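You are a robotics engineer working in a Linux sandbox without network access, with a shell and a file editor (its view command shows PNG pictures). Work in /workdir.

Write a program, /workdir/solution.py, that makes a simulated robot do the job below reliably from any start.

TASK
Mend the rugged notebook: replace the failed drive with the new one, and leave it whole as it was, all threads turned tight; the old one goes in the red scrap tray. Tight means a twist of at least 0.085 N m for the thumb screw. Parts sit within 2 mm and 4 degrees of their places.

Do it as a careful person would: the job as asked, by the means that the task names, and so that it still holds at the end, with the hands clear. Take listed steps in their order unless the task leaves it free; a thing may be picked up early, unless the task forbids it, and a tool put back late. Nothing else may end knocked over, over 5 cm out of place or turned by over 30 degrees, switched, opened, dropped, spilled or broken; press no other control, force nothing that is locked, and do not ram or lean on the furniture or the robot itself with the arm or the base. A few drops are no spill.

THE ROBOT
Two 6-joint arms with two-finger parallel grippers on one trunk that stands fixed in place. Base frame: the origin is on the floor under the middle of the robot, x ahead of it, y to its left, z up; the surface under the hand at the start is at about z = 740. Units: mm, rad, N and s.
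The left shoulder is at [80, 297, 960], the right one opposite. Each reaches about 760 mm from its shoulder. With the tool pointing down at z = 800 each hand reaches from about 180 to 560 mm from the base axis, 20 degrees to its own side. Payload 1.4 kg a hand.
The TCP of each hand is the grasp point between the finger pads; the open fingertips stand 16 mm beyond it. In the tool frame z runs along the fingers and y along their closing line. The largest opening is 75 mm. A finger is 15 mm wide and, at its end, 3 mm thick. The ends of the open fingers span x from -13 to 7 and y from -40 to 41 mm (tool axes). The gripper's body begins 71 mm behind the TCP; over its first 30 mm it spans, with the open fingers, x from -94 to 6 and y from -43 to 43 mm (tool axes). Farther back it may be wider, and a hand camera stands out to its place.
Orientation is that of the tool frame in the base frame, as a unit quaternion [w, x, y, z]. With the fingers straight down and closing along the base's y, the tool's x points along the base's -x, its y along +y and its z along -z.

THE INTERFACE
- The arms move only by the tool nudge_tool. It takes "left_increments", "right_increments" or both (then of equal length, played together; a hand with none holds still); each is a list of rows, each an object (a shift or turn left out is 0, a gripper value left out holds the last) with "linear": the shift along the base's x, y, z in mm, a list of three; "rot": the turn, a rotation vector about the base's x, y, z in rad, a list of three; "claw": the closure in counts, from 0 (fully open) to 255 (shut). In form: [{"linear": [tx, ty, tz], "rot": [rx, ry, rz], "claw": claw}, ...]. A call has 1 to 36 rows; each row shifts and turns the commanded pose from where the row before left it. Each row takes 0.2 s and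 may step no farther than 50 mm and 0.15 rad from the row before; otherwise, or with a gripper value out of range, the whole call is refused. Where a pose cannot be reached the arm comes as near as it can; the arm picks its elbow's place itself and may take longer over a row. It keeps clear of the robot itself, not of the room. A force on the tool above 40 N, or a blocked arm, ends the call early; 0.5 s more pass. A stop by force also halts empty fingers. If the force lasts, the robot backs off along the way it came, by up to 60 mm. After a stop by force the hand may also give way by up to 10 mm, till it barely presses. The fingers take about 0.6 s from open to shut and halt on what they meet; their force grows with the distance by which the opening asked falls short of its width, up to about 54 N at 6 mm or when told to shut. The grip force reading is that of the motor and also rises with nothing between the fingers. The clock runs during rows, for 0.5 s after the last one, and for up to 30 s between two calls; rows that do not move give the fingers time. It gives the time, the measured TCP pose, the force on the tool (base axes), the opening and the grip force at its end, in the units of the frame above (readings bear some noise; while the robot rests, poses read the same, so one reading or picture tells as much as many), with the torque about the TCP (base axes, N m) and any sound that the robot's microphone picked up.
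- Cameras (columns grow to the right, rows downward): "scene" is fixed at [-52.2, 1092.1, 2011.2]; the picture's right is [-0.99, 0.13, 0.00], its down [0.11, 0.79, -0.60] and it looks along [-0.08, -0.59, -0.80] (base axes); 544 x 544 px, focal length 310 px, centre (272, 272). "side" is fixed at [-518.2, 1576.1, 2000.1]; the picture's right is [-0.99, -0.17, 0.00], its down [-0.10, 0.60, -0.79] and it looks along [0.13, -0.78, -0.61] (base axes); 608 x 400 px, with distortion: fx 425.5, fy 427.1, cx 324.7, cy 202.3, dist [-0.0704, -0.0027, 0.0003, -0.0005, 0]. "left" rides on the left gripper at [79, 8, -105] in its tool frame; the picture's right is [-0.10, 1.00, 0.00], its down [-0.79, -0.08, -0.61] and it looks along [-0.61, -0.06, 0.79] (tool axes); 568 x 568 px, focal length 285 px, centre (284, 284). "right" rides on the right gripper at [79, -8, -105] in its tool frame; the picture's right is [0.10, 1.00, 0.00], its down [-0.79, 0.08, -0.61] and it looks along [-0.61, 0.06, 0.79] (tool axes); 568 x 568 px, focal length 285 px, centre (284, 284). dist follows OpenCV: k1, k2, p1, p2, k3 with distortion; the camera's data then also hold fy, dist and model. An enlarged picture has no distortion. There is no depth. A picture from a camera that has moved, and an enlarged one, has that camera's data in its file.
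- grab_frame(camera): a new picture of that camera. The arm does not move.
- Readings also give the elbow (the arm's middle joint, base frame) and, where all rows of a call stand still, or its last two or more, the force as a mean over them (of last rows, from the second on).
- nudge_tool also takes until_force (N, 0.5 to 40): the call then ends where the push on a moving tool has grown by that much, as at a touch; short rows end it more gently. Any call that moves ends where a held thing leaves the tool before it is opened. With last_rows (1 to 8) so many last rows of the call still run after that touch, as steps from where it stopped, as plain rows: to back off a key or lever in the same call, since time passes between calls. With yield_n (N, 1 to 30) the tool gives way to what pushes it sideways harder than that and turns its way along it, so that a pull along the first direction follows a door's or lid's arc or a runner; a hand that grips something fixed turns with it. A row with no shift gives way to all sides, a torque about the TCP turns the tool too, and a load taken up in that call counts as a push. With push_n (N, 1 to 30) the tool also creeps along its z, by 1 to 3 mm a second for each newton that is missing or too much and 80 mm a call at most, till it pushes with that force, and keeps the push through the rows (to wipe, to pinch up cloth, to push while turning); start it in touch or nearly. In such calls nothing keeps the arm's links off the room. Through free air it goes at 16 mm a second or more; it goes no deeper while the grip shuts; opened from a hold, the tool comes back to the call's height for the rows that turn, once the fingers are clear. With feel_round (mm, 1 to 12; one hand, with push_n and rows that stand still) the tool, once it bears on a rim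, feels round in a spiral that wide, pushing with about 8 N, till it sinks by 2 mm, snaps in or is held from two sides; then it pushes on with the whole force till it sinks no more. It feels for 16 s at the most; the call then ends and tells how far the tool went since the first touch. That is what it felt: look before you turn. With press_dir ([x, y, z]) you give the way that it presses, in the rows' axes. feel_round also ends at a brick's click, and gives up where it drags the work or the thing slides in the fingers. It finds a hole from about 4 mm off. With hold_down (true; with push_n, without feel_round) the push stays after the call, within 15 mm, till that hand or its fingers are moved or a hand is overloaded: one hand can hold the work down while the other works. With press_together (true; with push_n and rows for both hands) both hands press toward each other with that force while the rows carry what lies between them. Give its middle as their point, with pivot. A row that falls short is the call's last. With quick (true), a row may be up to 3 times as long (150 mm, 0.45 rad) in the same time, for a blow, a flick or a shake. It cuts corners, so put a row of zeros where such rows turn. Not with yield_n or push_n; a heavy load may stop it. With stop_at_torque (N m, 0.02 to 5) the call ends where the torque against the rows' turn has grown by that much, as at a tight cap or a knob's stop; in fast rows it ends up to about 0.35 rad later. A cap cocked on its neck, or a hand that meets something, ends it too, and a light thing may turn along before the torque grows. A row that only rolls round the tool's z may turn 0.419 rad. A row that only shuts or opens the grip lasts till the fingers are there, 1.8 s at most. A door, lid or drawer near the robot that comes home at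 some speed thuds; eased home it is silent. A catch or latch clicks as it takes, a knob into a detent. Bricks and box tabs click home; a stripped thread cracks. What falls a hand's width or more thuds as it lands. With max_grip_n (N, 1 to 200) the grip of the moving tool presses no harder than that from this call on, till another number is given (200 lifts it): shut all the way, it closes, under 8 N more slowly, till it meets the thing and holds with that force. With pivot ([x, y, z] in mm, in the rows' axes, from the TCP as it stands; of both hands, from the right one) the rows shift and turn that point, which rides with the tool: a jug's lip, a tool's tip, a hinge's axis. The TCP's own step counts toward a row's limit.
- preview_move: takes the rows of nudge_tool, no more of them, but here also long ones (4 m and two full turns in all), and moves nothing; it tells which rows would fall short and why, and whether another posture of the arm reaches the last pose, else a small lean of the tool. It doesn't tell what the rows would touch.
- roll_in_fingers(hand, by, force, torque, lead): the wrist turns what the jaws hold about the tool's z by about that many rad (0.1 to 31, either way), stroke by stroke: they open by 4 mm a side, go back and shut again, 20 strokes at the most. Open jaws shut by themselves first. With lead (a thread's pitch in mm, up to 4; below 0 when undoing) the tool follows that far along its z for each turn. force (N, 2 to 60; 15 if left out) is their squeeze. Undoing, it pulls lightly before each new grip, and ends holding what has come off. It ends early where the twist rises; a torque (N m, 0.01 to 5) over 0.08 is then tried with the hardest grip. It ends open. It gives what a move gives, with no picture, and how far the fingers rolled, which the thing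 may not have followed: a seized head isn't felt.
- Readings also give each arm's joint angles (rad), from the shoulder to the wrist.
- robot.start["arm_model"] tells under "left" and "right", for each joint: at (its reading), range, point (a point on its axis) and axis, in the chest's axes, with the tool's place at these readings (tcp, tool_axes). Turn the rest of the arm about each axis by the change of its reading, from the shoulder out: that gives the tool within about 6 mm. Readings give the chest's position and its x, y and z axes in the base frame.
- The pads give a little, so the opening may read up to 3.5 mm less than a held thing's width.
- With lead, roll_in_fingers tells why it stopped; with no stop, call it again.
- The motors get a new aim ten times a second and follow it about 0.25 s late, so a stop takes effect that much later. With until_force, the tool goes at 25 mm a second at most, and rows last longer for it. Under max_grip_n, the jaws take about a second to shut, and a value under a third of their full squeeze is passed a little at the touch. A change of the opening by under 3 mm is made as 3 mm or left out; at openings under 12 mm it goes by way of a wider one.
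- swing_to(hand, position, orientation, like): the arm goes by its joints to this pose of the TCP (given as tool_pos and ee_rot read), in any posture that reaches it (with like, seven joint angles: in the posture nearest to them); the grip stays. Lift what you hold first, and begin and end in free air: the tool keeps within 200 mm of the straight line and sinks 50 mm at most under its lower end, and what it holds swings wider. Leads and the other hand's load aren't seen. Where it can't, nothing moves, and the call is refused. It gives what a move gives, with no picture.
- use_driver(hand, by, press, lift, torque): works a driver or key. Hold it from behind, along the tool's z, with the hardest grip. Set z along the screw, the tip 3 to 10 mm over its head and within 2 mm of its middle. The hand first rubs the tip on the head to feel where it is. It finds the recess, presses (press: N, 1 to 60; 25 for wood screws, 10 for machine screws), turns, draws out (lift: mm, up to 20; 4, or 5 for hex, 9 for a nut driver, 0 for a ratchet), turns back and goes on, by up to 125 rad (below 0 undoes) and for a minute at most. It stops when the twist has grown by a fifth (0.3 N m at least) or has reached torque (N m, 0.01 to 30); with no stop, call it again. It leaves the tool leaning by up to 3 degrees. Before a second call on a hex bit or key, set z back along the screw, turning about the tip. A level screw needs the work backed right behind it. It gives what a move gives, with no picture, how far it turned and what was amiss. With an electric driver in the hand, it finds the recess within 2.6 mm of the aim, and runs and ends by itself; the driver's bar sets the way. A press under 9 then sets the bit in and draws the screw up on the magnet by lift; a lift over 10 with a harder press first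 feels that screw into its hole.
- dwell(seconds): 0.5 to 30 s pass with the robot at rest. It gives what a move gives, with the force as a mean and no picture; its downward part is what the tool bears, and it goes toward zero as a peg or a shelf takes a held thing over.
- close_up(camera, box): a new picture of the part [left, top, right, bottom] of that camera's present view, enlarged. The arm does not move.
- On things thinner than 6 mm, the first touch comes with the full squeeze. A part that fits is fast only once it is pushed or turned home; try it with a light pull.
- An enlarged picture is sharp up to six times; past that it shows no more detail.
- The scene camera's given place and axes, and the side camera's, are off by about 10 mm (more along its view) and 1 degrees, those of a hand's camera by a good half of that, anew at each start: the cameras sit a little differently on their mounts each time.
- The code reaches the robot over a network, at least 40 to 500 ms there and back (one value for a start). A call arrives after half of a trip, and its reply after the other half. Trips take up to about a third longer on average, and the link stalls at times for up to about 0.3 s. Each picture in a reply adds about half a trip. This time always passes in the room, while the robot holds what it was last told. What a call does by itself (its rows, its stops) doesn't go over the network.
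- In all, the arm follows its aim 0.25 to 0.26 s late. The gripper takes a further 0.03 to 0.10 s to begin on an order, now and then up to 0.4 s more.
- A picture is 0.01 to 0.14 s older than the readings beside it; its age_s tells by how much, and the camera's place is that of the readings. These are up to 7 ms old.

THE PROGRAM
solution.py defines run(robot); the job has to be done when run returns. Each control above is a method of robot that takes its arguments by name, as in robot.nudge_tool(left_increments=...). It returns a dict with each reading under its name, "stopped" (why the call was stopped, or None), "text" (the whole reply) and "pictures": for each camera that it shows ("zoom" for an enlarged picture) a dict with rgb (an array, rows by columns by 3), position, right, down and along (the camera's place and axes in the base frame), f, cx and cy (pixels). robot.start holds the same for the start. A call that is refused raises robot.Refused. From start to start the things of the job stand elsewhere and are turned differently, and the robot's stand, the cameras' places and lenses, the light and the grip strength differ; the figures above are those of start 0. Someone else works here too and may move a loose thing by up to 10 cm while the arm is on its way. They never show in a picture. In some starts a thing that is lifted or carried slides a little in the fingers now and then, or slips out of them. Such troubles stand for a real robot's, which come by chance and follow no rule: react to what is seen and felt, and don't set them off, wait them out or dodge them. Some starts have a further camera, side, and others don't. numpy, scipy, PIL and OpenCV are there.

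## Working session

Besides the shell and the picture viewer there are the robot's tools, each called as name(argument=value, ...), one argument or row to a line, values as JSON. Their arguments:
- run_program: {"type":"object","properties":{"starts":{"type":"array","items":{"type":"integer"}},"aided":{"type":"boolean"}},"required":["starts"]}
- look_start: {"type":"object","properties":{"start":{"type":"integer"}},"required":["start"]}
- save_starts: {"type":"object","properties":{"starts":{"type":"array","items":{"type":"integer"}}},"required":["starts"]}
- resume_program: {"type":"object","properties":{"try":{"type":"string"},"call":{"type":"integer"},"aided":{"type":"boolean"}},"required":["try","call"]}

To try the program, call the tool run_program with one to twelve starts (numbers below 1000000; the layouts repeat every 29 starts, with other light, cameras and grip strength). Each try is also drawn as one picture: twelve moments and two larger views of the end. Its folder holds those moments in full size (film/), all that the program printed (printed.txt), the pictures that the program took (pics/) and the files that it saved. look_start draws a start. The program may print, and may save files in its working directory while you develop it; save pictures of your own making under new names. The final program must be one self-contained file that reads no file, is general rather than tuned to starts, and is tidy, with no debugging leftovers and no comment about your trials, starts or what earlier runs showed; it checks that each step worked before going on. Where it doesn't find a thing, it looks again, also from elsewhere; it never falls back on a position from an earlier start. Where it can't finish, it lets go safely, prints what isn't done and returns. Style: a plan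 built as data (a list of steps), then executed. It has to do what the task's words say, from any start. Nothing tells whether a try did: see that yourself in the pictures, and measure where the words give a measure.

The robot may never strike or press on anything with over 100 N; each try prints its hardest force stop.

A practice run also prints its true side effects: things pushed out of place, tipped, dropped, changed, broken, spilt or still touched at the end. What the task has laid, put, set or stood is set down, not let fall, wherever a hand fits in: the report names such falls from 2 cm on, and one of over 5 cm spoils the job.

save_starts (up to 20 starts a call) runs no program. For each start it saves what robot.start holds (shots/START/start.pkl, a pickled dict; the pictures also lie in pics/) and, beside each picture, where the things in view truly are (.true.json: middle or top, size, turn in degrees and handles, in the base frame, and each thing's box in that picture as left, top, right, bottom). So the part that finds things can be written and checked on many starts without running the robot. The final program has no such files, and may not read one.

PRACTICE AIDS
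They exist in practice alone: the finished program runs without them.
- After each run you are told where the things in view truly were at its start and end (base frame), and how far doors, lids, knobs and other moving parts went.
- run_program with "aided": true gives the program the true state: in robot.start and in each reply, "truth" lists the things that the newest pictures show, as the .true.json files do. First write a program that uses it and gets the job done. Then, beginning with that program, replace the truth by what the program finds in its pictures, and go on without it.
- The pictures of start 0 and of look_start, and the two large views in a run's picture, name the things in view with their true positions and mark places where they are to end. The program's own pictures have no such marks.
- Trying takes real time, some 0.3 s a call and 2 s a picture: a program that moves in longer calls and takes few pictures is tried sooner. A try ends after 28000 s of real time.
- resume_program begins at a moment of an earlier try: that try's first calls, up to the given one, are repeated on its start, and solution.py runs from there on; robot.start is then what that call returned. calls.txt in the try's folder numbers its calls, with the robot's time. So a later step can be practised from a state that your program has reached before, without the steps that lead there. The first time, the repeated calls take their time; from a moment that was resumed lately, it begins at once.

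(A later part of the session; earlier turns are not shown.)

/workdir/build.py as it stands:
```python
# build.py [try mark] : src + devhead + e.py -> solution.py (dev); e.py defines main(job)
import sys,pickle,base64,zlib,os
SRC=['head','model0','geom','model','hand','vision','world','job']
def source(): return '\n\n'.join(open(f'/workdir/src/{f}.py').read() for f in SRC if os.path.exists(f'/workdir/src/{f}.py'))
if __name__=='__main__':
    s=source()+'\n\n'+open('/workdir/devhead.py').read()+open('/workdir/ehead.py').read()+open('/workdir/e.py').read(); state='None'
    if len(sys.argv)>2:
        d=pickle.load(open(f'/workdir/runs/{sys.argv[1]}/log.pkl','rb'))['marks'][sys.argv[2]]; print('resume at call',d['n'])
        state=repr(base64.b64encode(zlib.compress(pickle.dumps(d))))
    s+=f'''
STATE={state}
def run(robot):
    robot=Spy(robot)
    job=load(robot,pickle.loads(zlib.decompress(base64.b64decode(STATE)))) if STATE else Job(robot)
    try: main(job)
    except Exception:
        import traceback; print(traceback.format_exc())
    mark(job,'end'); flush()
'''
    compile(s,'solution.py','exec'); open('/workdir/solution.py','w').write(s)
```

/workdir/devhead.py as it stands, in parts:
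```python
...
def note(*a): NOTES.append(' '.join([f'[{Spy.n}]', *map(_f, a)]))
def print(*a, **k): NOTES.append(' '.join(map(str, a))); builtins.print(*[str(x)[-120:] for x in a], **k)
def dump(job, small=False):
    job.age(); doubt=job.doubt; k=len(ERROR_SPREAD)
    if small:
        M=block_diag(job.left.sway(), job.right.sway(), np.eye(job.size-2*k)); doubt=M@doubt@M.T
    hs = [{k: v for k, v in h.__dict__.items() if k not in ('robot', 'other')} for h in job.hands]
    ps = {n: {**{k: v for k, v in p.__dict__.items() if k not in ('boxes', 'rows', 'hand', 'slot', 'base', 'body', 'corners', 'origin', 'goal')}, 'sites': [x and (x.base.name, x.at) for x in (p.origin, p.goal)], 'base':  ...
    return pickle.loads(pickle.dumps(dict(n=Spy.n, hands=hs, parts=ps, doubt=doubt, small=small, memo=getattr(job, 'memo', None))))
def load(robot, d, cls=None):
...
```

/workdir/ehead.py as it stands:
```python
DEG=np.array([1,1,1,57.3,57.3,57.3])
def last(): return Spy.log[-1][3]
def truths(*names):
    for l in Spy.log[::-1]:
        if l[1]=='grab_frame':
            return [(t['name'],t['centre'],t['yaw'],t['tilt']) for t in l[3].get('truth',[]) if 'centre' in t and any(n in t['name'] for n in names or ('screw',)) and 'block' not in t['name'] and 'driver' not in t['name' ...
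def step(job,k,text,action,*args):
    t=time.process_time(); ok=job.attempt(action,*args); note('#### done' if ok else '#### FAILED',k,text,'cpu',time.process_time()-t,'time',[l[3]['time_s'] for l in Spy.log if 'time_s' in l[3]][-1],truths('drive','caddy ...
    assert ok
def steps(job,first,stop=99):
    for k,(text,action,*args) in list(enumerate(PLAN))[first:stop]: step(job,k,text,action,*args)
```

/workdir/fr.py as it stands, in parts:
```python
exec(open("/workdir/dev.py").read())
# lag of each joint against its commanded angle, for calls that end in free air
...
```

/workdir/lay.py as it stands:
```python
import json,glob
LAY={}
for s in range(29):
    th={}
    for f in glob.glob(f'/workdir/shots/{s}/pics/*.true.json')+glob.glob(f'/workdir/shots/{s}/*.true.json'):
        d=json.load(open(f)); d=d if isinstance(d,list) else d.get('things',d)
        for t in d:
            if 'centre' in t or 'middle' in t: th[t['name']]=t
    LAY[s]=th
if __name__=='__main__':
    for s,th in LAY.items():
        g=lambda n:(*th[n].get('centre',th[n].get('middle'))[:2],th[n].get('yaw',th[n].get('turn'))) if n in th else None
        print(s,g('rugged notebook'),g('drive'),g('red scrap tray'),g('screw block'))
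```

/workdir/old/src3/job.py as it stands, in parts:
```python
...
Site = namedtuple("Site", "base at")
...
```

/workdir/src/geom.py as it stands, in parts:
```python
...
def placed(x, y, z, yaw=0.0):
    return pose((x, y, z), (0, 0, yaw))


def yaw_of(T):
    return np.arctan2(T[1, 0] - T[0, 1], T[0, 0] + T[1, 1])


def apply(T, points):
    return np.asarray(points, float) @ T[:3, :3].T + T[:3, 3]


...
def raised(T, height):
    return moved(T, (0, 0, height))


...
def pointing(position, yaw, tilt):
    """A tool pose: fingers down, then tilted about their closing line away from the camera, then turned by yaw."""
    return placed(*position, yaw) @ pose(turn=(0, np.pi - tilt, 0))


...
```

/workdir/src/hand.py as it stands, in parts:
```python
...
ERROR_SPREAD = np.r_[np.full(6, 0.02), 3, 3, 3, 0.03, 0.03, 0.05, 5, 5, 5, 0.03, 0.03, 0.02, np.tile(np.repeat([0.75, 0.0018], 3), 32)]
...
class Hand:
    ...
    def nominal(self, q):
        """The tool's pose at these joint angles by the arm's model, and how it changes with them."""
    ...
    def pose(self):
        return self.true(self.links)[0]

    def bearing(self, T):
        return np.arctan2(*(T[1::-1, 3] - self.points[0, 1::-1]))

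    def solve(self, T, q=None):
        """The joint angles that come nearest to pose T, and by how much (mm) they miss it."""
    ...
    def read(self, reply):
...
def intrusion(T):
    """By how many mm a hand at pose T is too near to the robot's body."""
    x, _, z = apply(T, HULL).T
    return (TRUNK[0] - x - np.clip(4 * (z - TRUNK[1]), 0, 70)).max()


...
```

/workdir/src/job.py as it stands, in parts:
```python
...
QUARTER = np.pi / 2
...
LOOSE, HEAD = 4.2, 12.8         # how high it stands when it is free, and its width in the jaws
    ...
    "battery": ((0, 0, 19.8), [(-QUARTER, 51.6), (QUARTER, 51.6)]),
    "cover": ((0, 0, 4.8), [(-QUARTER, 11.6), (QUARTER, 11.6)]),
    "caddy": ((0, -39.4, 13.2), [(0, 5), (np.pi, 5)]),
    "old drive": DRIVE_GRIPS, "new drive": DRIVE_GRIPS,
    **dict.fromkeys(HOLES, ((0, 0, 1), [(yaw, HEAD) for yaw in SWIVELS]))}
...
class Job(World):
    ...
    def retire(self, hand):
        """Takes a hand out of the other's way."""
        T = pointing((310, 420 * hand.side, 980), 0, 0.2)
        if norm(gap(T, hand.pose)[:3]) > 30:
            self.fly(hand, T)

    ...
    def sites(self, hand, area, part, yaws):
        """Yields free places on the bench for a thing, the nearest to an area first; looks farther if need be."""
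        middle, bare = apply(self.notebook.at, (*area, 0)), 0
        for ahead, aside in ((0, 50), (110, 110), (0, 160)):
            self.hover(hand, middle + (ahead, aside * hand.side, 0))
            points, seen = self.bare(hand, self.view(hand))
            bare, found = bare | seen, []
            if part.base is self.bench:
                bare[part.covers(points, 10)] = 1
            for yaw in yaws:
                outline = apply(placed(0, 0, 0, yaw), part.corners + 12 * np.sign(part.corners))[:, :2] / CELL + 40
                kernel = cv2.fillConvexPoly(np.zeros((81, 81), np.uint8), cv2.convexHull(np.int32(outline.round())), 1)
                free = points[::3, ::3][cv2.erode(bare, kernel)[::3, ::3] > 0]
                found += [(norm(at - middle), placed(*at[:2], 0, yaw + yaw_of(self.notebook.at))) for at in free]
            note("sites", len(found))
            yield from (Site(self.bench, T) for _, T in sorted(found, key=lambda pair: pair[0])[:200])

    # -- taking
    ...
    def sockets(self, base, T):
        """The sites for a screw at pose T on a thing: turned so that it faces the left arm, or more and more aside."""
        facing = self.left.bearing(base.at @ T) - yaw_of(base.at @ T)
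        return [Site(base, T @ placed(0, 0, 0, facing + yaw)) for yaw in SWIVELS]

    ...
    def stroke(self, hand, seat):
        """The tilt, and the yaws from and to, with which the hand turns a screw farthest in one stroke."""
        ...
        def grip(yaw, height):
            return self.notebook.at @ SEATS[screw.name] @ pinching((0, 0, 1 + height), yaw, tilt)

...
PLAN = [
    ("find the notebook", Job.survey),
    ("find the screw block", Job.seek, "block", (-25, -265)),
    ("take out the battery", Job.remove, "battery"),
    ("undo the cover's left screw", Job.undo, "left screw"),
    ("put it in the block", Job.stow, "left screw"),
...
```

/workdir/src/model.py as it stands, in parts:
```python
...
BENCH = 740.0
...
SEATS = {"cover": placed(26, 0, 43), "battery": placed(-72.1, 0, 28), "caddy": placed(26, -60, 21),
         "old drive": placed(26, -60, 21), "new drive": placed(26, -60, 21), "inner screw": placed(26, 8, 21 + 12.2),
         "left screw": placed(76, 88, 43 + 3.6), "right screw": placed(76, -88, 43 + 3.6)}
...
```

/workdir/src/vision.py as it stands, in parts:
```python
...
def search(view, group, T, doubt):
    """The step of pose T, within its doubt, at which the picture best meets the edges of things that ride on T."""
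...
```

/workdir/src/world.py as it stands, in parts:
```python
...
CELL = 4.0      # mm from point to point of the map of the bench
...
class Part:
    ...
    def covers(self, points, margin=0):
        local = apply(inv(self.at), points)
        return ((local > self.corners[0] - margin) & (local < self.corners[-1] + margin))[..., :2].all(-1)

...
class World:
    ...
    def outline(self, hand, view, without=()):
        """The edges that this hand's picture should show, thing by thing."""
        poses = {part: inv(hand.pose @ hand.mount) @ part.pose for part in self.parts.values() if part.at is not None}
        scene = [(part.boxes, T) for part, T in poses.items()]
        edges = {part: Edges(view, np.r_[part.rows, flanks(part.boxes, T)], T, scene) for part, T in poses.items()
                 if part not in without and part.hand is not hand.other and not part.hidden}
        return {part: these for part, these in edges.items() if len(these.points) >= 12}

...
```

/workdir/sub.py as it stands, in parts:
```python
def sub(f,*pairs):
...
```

```bash
cd /workdir && python - <<'E'
import pickle,glob
for r in ('025_start1','026_start1','032_start13'):
    log=pickle.load(open(f'runs/{r}/log.pkl','rb'))['log']
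    seen=set()
    for l in log:
        if l[1]=='preview_move':
            k=tuple(l[3].keys()); t=l[3]['text'][:60]
            if (k,t) not in seen: seen.add((k,t)); print(r,l[0],{a:str(b)[:300] for a,b in l[3].items()})
E
grep -h "robot's body" runs/0[3-9]*/notes.txt runs/0[23]*/printed.txt | cut -c1-120 | wc -l; python - <<'E'
import pickle
d=pickle.load(open('/workdir/shots/0/start.pkl','rb')); print(d.keys()); print(d['arm_model']['left'])
E
```

```text
025_start1 472 {'stopped': 'None', 'text': 'every row is in reach', 'every row is in reach': '', 'truth': "[{'name': 'steel caddy', 'centre': [304.0, 217.0, 770.0], 'size': [126.0, 77.0, 21.0], 'yaw': -90.0, 'tilt': 34, 'foot_top_z': [739.0, 800.0]}, {'name': 'service cover', 'centre': [463.0, 464.0, 746.0], 'size': [236.0, 122.0, 13.0], 'yaw': -91.0, 'tilt': 0, 'foot_top_z': [740.0, 753.0]}, {'name': 'd"}
025_start1 475 {'stopped': 'None', 'text': 'right hand would fall short: row 2 (row 2: the arm would meet the other arm; short by 22.0 mm and 0.052 rad; another posture of the arm reaches the last pose)', 'right hand would fall short': 'row 2 (row 2: the arm would meet the other arm; short by 22.0 mm and 0.052 rad; another posture of the arm reaches the last pose)', 'truth': "[{'name': 'steel caddy', 'centre': [304.0, 217.0, 770.0], 'size': [126.0, 77.0, 21.0], 'yaw': -90.0, 'tilt': 34, 'foot_top_z': [739.0, 800.0]}, {'name': 'service cover', 'centre': [463.0, 464.0, 746.0], 'size': [236.0, 122.0, 13.0], 'yaw': -91.0, 'tilt': 0, 'foot_top_z': [740.0, 753.0]}, {'name': 'd"}
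026_start1 441 {'stopped': 'None', 'text': 'left hand would fall short: row 15, 16 (row 15: joint 4 at its end (1 is at the shoulder); short by 38.0 mm and 0.122 rad; no clear posture reaches the last pose from here; it does with the tool turned by [-0.052, -0.244, -0.052] rad about the base axes)', 'left hand would fall short': 'row 15, 16 (row 15: joint 4 at its end (1 is at the shoulder); short by 38.0 mm and 0.122 rad; no clear posture reaches the last pose from here; it does with the tool turned by [-0.052, -0.244, -0.052] rad about the base axes)'}
026_start1 442 {'stopped': 'None', 'text': "left hand would fall short: row 15, 16 (row 15: the arm can't take that pose from this posture; short by 12.0 mm and 0.017 rad; no clear posture reaches the last pose from here; it does with the tool turned by [-0.07, -0.244, -0.035] rad about the base axes)", 'left hand would fall short': "row 15, 16 (row 15: the arm can't take that pose from this posture; short by 12.0 mm and 0.017 rad; no clear posture reaches the last pose from here; it does with the tool turned by [-0.07, -0.244, -0.035] rad about the base axes)"}
026_start1 443 {'stopped': 'None', 'text': 'left hand would fall short: row 16 (row 16: joint 4 at its end (1 is at the shoulder); short by 34.0 mm and 0.122 rad; no clear posture reaches the last pose from here; it does with the tool turned by [-0.087, -0.244, -0.017] rad about the base axes)', 'left hand would fall short': 'row 16 (row 16: joint 4 at its end (1 is at the shoulder); short by 34.0 mm and 0.122 rad; no clear posture reaches the last pose from here; it does with the tool turned by [-0.087, -0.244, -0.017] rad about the base axes)'}
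026_start1 444 {'stopped': 'None', 'text': "left hand would fall short: row 16 (row 16: the arm would meet the robot's body; short by 13.0 mm and 0.052 rad; no clear posture reaches the last pose from here; it does with the tool turned by [-0.227, 0.105, 0.087] rad about the base axes)", 'left hand would fall short': "row 16 (row 16: the arm would meet the robot's body; short by 13.0 mm and 0.052 rad; no clear posture reaches the last pose from here; it does with the tool turned by [-0.227, 0.105, 0.087] rad about the base axes)"}
026_start1 445 {'stopped': 'None', 'text': "left hand would fall short: row 7, 8, 9, 10, 11, 12, 13, 14, 15, 16 (row 7: the arm would meet the robot's body; short by 43.0 mm and 0.262 rad; no clear posture reaches the last pose from here)", 'left hand would fall short': "row 7, 8, 9, 10, 11, 12, 13, 14, 15, 16 (row 7: the arm would meet the robot's body; short by 43.0 mm and 0.262 rad; no clear posture reaches the last pose from here)"}
026_start1 447 {'stopped': 'None', 'text': "left hand would fall short: row 16 (row 16: the arm can't take that pose from this posture; short by 68.0 mm and 0.244 rad; no clear posture reaches the last pose from here; it does with the tool turned by [-0.07, -0.244, -0.052] rad about the base axes)", 'left hand would fall short': "row 16 (row 16: the arm can't take that pose from this posture; short by 68.0 mm and 0.244 rad; no clear posture reaches the last pose from here; it does with the tool turned by [-0.07, -0.244, -0.052] rad about the base axes)"}
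026_start1 449 {'stopped': 'None', 'text': "left hand would fall short: row 5, 6, 7, 8, 9, 10, 11, 12, 13, 14, 15, 16 (row 5: the arm would meet the robot's body; short by 44.0 mm and 0.192 rad; another posture of the arm reaches the last pose)", 'left hand would fall short': "row 5, 6, 7, 8, 9, 10, 11, 12, 13, 14, 15, 16 (row 5: the arm would meet the robot's body; short by 44.0 mm and 0.192 rad; another posture of the arm reaches the last pose)"}
026_start1 450 {'stopped': 'None', 'text': "left hand would fall short: row 1, 2, 3, 4, 5, 6, 7, 8, 9, 10, 11, 12, 13, 14, 15, 16 (row 1: the arm would meet the robot's body; short by 104.0 mm and 0.175 rad; no clear posture reaches the last pose from here)", 'left hand would fall short': "row 1, 2, 3, 4, 5, 6, 7, 8, 9, 10, 11, 12, 13, 14, 15, 16 (row 1: the arm would meet the robot's body; short by 104.0 mm and 0.175 rad; no clear posture reaches the last pose from here)"}
026_start1 454 {'stopped': 'None', 'text': "left hand would fall short: row 3, 4, 5, 6, 7, 8, 9, 10, 11, 12, 13, 14, 15, 16 (row 3: the arm would meet the robot's body; short by 20.0 mm and 0.052 rad; another posture of the arm reaches the last pose)", 'left hand would fall short': "row 3, 4, 5, 6, 7, 8, 9, 10, 11, 12, 13, 14, 15, 16 (row 3: the arm would meet the robot's body; short by 20.0 mm and 0.052 rad; another posture of the arm reaches the last pose)"}
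026_start1 464 {'stopped': 'None', 'text': "left hand would fall short: row 11, 12, 13, 14, 15, 16 (row 11: the arm would meet the robot's body; short by 34.0 mm and 0.07 rad; no clear posture reaches the last pose from here)", 'left hand would fall short': "row 11, 12, 13, 14, 15, 16 (row 11: the arm would meet the robot's body; short by 34.0 mm and 0.07 rad; no clear posture reaches the last pose from here)"}
026_start1 465 {'stopped': 'None', 'text': "left hand would fall short: row 4, 5, 6, 7, 8, 9, 10, 11, 12, 13, 14, 15, 16 (row 4: the arm would meet the robot's body; short by 53.0 mm and 0.209 rad; no clear posture reaches the last pose from here; it does with the tool turned by [-0.087, 0.244, 0.0] rad about the base axes)", 'left hand would fall short': "row 4, 5, 6, 7, 8, 9, 10, 11, 12, 13, 14, 15, 16 (row 4: the arm would meet the robot's body; short by 53.0 mm and 0.209 rad; no clear posture reaches the last pose from here; it does with the tool turned by [-0.087, 0.244, 0.0] rad about the base axes)"}
026_start1 471 {'stopped': 'None', 'text': 'left hand would fall short: row 16 (row 16: the arm is stretched; short by 11.0 mm and 0.017 rad; no clear posture reaches the last pose from here; it does with the tool turned by [-0.052, -0.209, 0.14] rad about the base axes)', 'left hand would fall short': 'row 16 (row 16: the arm is stretched; short by 11.0 mm and 0.017 rad; no clear posture reaches the last pose from here; it does with the tool turned by [-0.052, -0.209, 0.14] rad about the base axes)'}
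026_start1 472 {'stopped': 'None', 'text': 'every row is in reach', 'every row is in reach': ''}
026_start1 478 {'stopped': 'None', 'text': "left hand would fall short: row 6 (row 6: the arm would meet the robot's body; short by 47.0 mm and 0.192 rad; another posture of the arm reaches the last pose)", 'left hand would fall short': "row 6 (row 6: the arm would meet the robot's body; short by 47.0 mm and 0.192 rad; another posture of the arm reaches the last pose)"}
026_start1 479 {'stopped': 'None', 'text': "left hand would fall short: row 2, 3, 4, 5, 6, 7, 8, 9, 10, 11, 12, 13, 14, 15, 16 (row 2: the arm would meet the robot's body; short by 34.0 mm and 0.07 rad; another posture of the arm reaches the last pose)", 'left hand would fall short': "row 2, 3, 4, 5, 6, 7, 8, 9, 10, 11, 12, 13, 14, 15, 16 (row 2: the arm would meet the robot's body; short by 34.0 mm and 0.07 rad; another posture of the arm reaches the last pose)"}
026_start1 483 {'stopped': 'None', 'text': "left hand would fall short: row 9, 10, 11, 12, 13, 14, 15, 16 (row 9: the arm would meet the robot's body; short by 20.0 mm and 0.07 rad; another posture of the arm reaches the last pose)", 'left hand would fall short': "row 9, 10, 11, 12, 13, 14, 15, 16 (row 9: the arm would meet the robot's body; short by 20.0 mm and 0.07 rad; another posture of the arm reaches the last pose)"}
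026_start1 484 {'stopped': 'None', 'text': "left hand would fall short: row 6, 7, 8, 9, 10, 11, 12, 13, 14, 15, 16 (row 6: the arm would meet the robot's body; short by 22.0 mm and 0.105 rad; no clear posture reaches the last pose from here; it does with the tool turned by [-0.14, 0.454, -0.209] rad about the base axes)", 'left hand would fall short': "row 6, 7, 8, 9, 10, 11, 12, 13, 14, 15, 16 (row 6: the arm would meet the robot's body; short by 22.0 mm and 0.105 rad; no clear posture reaches the last pose from here; it does with the tool turned by [-0.14, 0.454, -0.209] rad about the base axes)"}
026_start1 489 {'stopped': 'None', 'text': "left hand would fall short: row 10, 11, 12, 13, 14, 15, 16 (row 10: the arm would meet the robot's body; short by 46.0 mm and 0.122 rad; no clear posture reaches the last pose from here)", 'left hand would fall short': "row 10, 11, 12, 13, 14, 15, 16 (row 10: the arm would meet the robot's body; short by 46.0 mm and 0.122 rad; no clear posture reaches the last pose from here)"}
9
dict_keys(['stopped', 'text', 'time_s', 'left_tool_pos', 'left_ee_rot', 'left_contact_force', 'left_torque', 'left_opening', 'left_grasp_force', 'left_joint angles', 'left_elbow', 'right_tool_pos', 'right_ee_rot', 'right_contact_force', 'right_torque', 'right_opening', 'right_grasp_force', 'right_joint angles', 'right_elbow', 'chest position', 'chest axes', 'pictures', 'arm_model'])
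{'at': [0.16773, 0.07679, 0.00017, 1.77989, 1.28386, 1.57935, 0.16668], 'range': [[-2.58309, 3.01942], [-1.53589, 2.05949], [0.0, 0.0], [0.03491, 3.05433], [-1.53589, 1.53589], [0.03491, 3.10669], [-2.05949, 2.05949]], 'point': [[60.0, 300.0, -40.9], [79.7, 296.6, 0.0], [79.7, 296.6, 0.0], [99.7, 293.3, 263.2], [348.1, 251.2, 251.7], [387.1, 244.6, 177.7], [348.3, 251.5, 142.4]], 'axis': [[0.0, 0.0, -1.0], [0.1669, 0.986, 0.0], [0.0, 0.0, 0.0], [0.1669, 0.986, 0.0], [0.1669, 0.986, 0.0], [0.986, -0.1669, 0.001], [-0.0024, -0.0083, 1.0]], 'slides': [False, False, False, False, False, False, False], 'tcp': [304.6, 252.7, 11.3], 'tool_axes': [[-1.0, 0.001, -0.0024], [0.001, 1.0, 0.0083], [0.0024, 0.0083, -1.0]]}
```

```bash
cd /workdir && grep "route" runs/040_start20/notes.txt | cut -c1-120; python - <<'E'
from sub import sub
sub('src/job.py',
('''            bare, found = bare | seen, []
''','''            bare, found = bare | seen, {}
'''),
('''                outline = apply(placed(0, 0, 0, yaw), part.corners + 12 * np.sign(part.corners))[:, :2] / CELL + 40''',
'''            yield from (Site(self.bench, T) for _, T in sorted(found, key=lambda pair: pair[0])[:200])
''',
'''                outline = apply(placed(0, 0, 0, yaw), part.corners + 10 * np.sign(part.corners))[:, :2] / CELL + 40
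                kernel = cv2.fillConvexPoly(np.zeros((81, 81), np.uint8), cv2.convexHull(np.int32(outline.round())), 1)
                free = cv2.erode(bare, kernel)
                room = cv2.distanceTransform(free, cv2.DIST_L2, 3)[free > 0]
                for at in points[free > 0][np.argsort(room)]:
                    found[yaw, *(at[:2] // 20)] = placed(*at[:2], 0, yaw + yaw_of(self.notebook.at))
            note("sites", len(found))
            yield from (Site(self.bench, T) for T in sorted(found.values(), key=lambda T: norm(T[:2, 3] - middle[:2]))[:200])
'''),
('''"cover": ((0, 0, 4.8), [(-QUARTER, 11.6), (QUARTER, 11.6)]),''','''"cover": ((0, 0, 4.8), [(-QUARTER, 11.6), (QUARTER, 11.6), (0, 63.2), (np.pi, 63.2)]),'''))
E
cat sub.py; sed -n '/def sites/,/# -- taking/p' src/job.py; python --version
cat > plantest.py <<'E'
exec(open('/workdir/dev.py').read())
from lay import LAY
import time
EXTRA={4:(732,-58,-87),17:(668,-93,-88),20:(624,-175,-76),21:(575,-196,-107)}
class Rob:
    Refused=KeyError
    def __init__(s,n): s.start=pickle.load(open(f'/workdir/shots/{n}/start.pkl','rb'))
    def preview_move(s,**k): return {'text':'every row is in reach'}
class Fake(Job):
    def hover(s,*a,**k): pass
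    def view(s,h): return None
    def bare(s,hand,view):
        cells=np.arange(-600.0,600.0,CELL); X,Y=np.meshgrid(cells,cells)
        points=apply(s.notebook.at,np.dstack([X,Y,0*X]))
        b=(X>-226)&(Y>-426)&(Y<430)&((X<146)|(Y<-175)&(X<260))&~((abs(X)<125)&(abs(Y)<164))
        for p in s.parts.values():
            if p.base is not None: b&=~p.covers(points,1)
        return points,b.astype(np.uint8)
    def grasp(s,part,hand,grip,width): s.log.append(f'{part.name[:7]}:{hand.name[0]}{width:.0f}/{np.arccos(-grip[2,2]):.2f}>{part.goal.base.name[:2]}'+(str((inv(s.notebook.at)@part.goal.base.at@part.goal.at)[:2,3].round().astype(int)).replace(' ',',').replace(',,',',') if part.goal.base is s.bench else ''))
    def pull(s,p): pass
    def lift(s,p): pass
    def put(s,part,site): part.at,part.base=site.base.at@site.at,site.base
    insert=put
    def work(s,screw,way):
        t,a,b=s.stroke(s.left,s.notebook.at@SEATS[screw.name]); s.strokes.append(b-a)
        screw.at=s.notebook.at@s.sockets(s.notebook,raised(SEATS[screw.name],LOOSE if way>0 else 0))[0].at
def make(n,seed):
    job=Fake(Rob(n)); job.log=[]; job.strokes=[]; rng=np.random.default_rng(seed*100+n); th=LAY[n]
    for h in job.hands: h.error=ERROR_SPREAD*rng.normal(size=len(ERROR_SPREAD))*(0.7 if seed else 0)
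    def g(name): t=th[name]; return (*t.get('centre',t.get('top'))[:2],t['yaw'])
    bx,by,_=g('screw block'); job.notebook.at=placed(bx+25,by+265,BENCH); job.notebook.base=job.bench
    for name in SEATS.keys()-{'new drive'}: p=job.parts[name]; p.at,p.base=job.notebook.at@SEATS[name],job.notebook
    for name,(x,y,yaw) in (('block',g('screw block')),('new drive',g('drive')),('tray',EXTRA.get(n) or g('red scrap tray'))):
        p=job.parts[name]; p.at,p.base=placed(x,y,BENCH,np.radians(yaw+90)),job.bench
    return job
if __name__=='__main__':
    seeds=[int(a) for a in sys.argv[1].split(',')]; ns=[int(a) for a in sys.argv[2:]] or range(29)
    for n in ns:
        for seed in seeds:
            job=make(n,seed); t=time.process_time(); bad=''
            for text,action,*args in PLAN:
                if action in (Job.survey,Job.seek): continue
                try: action(job,*args)
                except Trouble as e: bad+=f' !!FAIL {text}: {e}'; break
            print(n,seed,f'{time.process_time()-t:.0f}s',f'{min(job.strokes):.1f}',' '.join(l for l in job.log if ' s' not in l and ('drive' in l or ' dri' in l or 'cover:' in l and '>be' in l or 'batt' in l and '>be' in l)),bad,flush=True)
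E
OMP_NUM_THREADS=1 python plantest.py 0
```

```text
[27] route battery left 51.60 0.25 bench [444.01 303.08   0.  ] 1.53
[110] route left screw left 12.80 0.55 block [  0. -40.  16.] 2.36
[232] route right screw left 12.80 0.65 block [ 0.  0. 16.] 2.31
[278] route cover left 11.60 0.25 bench [442.46 422.88   0.  ] 1.53
[343] route inner screw left 12.80 0.72 block [ 0. 40. 16.] 2.27
[388] route caddy left 5 0.45 bench [621.03 404.27   0.  ] -0.04
[419] route old drive left 5.20 0.35 bench [ 337.13 -103.52    0.  ] 1.46
[450] route old drive right 22 0.45 tray [0. 0. 4.] 0.00
[474] route new drive right 5.20 0.25 bench [ 337.05 -114.79    0.  ] -1.54
[494] route new drive left 22 0.35 notebook [ 26. -60.  21.] 0.00
[499] route new drive left 22 0.35 notebook [ 26. -60.  21.] 0.00
[560] route caddy left 5 0.45 notebook [ 26. -60.  21.] 0.00
[616] route inner screw left 12.80 0.72 notebook [26.   8.  37.4] -0.36
[699] route cover left 11.60 0.25 notebook [26.  0. 43.] 0.00
[860] route left screw left 12.80 0.55 notebook [76.  88.  50.8] -0.19
[961] route right screw left 12.80 0.65 notebook [ 76.  -88.   50.8] -0.49
def sub(f,*pairs):
    f='/workdir/'+f; s=open(f).read()
    for p in pairs:
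        if len(p)==3:
            a,z,b=p; assert s.count(a)==1,(f,a,s.count(a)); i=s.index(a); j=s.index(z,i+1) if z else len(s); s=s[:i]+b+s[j:]
        else:
            a,b=p; assert s.count(a)==1,(f,a,s.count(a)); s=s.replace(a,b)
    open(f,'w').write(s)
    def sites(self, hand, area, part, yaws):
        """Yields free places on the bench for a thing, the nearest to an area first; looks farther if need be."""
        middle, bare = apply(self.notebook.at, (*area, 0)), 0
        for ahead, aside in ((0, 50), (110, 110), (0, 160)):
            self.hover(hand, middle + (ahead, aside * hand.side, 0))
            points, seen = self.bare(hand, self.view(hand))
            bare, found = bare | seen, {}
            if part.base is self.bench:
                bare[part.covers(points, 10)] = 1
            for yaw in yaws:
                outline = apply(placed(0, 0, 0, yaw), part.corners + 10 * np.sign(part.corners))[:, :2] / CELL + 40
                kernel = cv2.fillConvexPoly(np.zeros((81, 81), np.uint8), cv2.convexHull(np.int32(outline.round())), 1)
                free = cv2.erode(bare, kernel)
                room = cv2.distanceTransform(free, cv2.DIST_L2, 3)[free > 0]
                for at in points[free > 0][np.argsort(room)]:
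                    found[yaw, *(at[:2] // 20)] = placed(*at[:2], 0, yaw + yaw_of(self.notebook.at))
            note("sites", len(found))
            yield from (Site(self.bench, T) for T in sorted(found.values(), key=lambda T: norm(T[:2, 3] - middle[:2]))[:200])
            yield from (Site(self.bench, T) for _, T in sorted(found, key=lambda pair: pair[0])[:200])

    # -- taking
Python 3.13.15
0 0 5s 2.0 battery:l52/0.25>be[-56,204] cover:l12/0.25>be[-64,324] old dri:l5/0.25>be[-176,-180] old dri:r22/0.65>tr new dri:l5/0.25>no 
1 0 4s 3.0 battery:l52/0.25>be[-72,212] cover:l12/0.25>be[-56,332] old dri:l5/0.25>be[-172,-168] old dri:r5/0.25>tr new dri:l5/0.25>no 
2 0 4s 2.2 battery:l52/0.25>be[-68,204] cover:l12/0.25>be[-64,324] old dri:l5/0.25>be[-172,-156] old dri:r5/0.25>tr new dri:l5/0.25>no 
3 0 4s 2.4 battery:l52/0.25>be[-52,212] cover:l12/0.25>be[-68,332] old dri:l5/0.25>be[-180,-128] old dri:r5/0.65>tr new dri:l5/0.25>no Traceback (most recent call last):
  File "/workdir/plantest.py", line 43, in <module>
    try: action(job,*args)
         ~~~~~~^^^^^^^^^^^
  File "<string>", line 1409, in scrap
  File "<string>", line 1307, in deliver
  File "<string>", line 1289, in carry
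  File "<string>", line 1103, in route
  File "<string>", line 1307, in <genexpr>
  File "<string>", line 1082, in sites
  File "<string>", line 1082, in <genexpr>
ValueError: too many values to unpack (expected 2)
```

```bash
cd /workdir && python - <<'E'
from sub import sub
sub('src/job.py',
('''            yield from (Site(self.bench, T) for _, T in sorted(found, key=lambda pair: pair[0])[:200])
''',''),
('found[yaw, *(at[:2] // 20)]','found[yaw, at[0] // 20, at[1] // 20]'))
E
export OMP_NUM_THREADS=1; (python plantest.py 0 $(seq 0 2 28) > /tmp/p0.txt &  python plantest.py 0 $(seq 1 2 28) > /tmp/p1.txt; wait); sort -n /tmp/p0.txt /tmp/p1.txt | sed 's/battery:l52//; s/cover://; s/old dri:/O:/g; s/new dri:/N:/g'
```

```text
0 0 5s 2.0 /0.25>be[-56,204] l12/0.25>be[-64,324] O:l5/0.25>be[-176,-180] O:r22/0.65>tr N:l5/0.25>no 
1 0 5s 3.0 /0.25>be[-72,212] l12/0.25>be[-56,332] O:l5/0.25>be[-172,-168] O:r5/0.25>tr N:l5/0.25>no 
2 0 5s 2.2 /0.25>be[-68,204] l12/0.25>be[-64,324] O:l5/0.25>be[-172,-156] O:r5/0.25>tr N:l5/0.25>no 
3 0 5s 2.4 /0.25>be[-52,212] l12/0.25>be[-68,332] O:l5/0.25>be[-180,-128] O:r5/0.65>tr N:l5/0.25>no 
4 0 330s 2.0 /0.25>be[-68,204] l12/0.25>be[-64,324]  !!FAIL put the failed drive in the tray: I find no way for the old drive
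5 0 5s 3.0 /0.25>be[-72,212] l12/0.25>be[-56,332] O:l5/0.25>be[-176,-172] O:r5/0.55>tr N:l22/0.25>no 
6 0 4s 3.0 /0.25>be[-72,212] l12/0.25>be[-56,332] O:l5/0.25>be[-156,-196] O:r5/0.25>tr N:l5/0.25>no 
7 0 4s 3.0 /0.25>be[-72,212] l12/0.25>be[-56,332] O:l5/0.25>be[-180,-188] O:r5/0.25>tr N:l5/0.25>no 
8 0 4s 3.0 /0.25>be[-72,212] l12/0.25>be[-56,332] O:l5/0.80>tr N:l5/0.25>no 
9 0 4s 2.2 /0.25>be[-72,204] l12/0.25>be[-64,324] O:l5/0.25>be[-176,-136] O:r5/0.25>tr N:l5/0.25>no 
10 0 5s 3.0 /0.25>be[-72,212] l12/0.25>be[-56,332] O:l5/0.00>be[-140,-216] O:r22/0.25>tr N:r5/0.00>be[-136,-224] N:l5/0.25>no 
11 0 4s 2.6 /0.25>be[-68,204] l12/0.25>be[-64,324] O:l22/0.65>tr N:l5/0.25>no 
12 0 5s 2.2 /0.25>be[-68,204] l12/0.25>be[-64,324] O:l5/0.00>be[-140,-220] O:r5/0.25>tr N:l22/0.45>no 
13 0 4s 3.0 /0.25>be[-68,204] l12/0.25>be[-64,324] O:l5/0.35>tr N:l5/0.00>no 
14 0 5s 3.0 /0.25>be[-72,212] l12/0.25>be[-56,332] O:l5/0.00>be[-136,-208] O:r22/0.25>tr N:l5/0.00>no 
15 0 5s 2.6 /0.25>be[-48,204] l12/0.25>be[-64,324] O:l5/0.25>be[-176,-136] O:r5/0.72>tr N:l5/0.25>no 
16 0 5s 2.2 /0.25>be[-52,204] l12/0.25>be[-64,324] O:l5/0.25>be[-176,-136] O:r22/0.25>tr N:l5/0.35>no 
17 0 5s 2.0 /0.25>be[-56,204] l12/0.25>be[-64,324] O:l5/0.00>be[-140,-224] O:r22/0.80>tr N:l5/0.25>no 
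18 0 5s 3.0 /0.25>be[-72,212] l12/0.25>be[-56,332] O:l5/0.00>be[-136,-212] O:r5/0.00>tr N:l5/0.00>no 
19 0 5s 2.2 /0.25>be[-68,204] l12/0.25>be[-64,324] O:l5/0.25>be[-144,-220] O:r5/0.25>tr N:r5/0.25>be[-148,-220] N:l5/0.25>no 
20 0 6s 2.2 /0.25>be[-68,204] l12/0.25>be[-64,324] O:l5/0.00>be[-148,-212] O:r22/0.80>tr N:r5/0.25>be[-132,-212] N:l5/0.00>no 
21 0 5s 2.2 /0.25>be[-72,204] l12/0.25>be[-64,324] O:l5/0.25>be[-176,-116] O:r5/0.25>tr N:r5/0.25>be[-148,-220] N:l5/0.25>no 
22 0 5s 3.0 /0.25>be[-56,212] l12/0.25>be[-56,332] O:l5/0.25>be[-172,-128] O:r5/0.25>tr N:l5/0.00>no 
23 0 5s 3.0 /0.25>be[-56,212] l12/0.25>be[-56,332] O:l5/0.25>be[-172,-108] O:r5/0.35>tr N:l5/0.00>no 
24 0 6s 2.2 /0.25>be[-68,204] l12/0.25>be[-64,324] O:l5/0.25>be[-176,-164] O:r5/0.25>tr N:r5/0.25>be[-148,-228] N:l5/0.00>no 
25 0 5s 2.2 /0.25>be[-72,204] l12/0.25>be[-64,324] O:l5/0.25>be[-172,-156] O:r5/0.25>tr N:l5/0.35>no 
26 0 5s 3.0 /0.25>be[-56,212] l12/0.25>be[-56,332] O:l5/0.25>be[-172,-148] O:r5/0.25>tr N:l5/0.25>no 
27 0 4s 3.0 /0.25>be[-52,212] l12/0.25>be[-56,332] O:l5/0.80>tr N:l5/0.00>no 
28 0 5s 2.2 /0.25>be[-68,204] l12/0.25>be[-64,324] O:l5/0.25>be[-144,-216] O:r22/0.25>tr N:r5/0.25>be[-148,-220] N:l5/0.25>no 
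```

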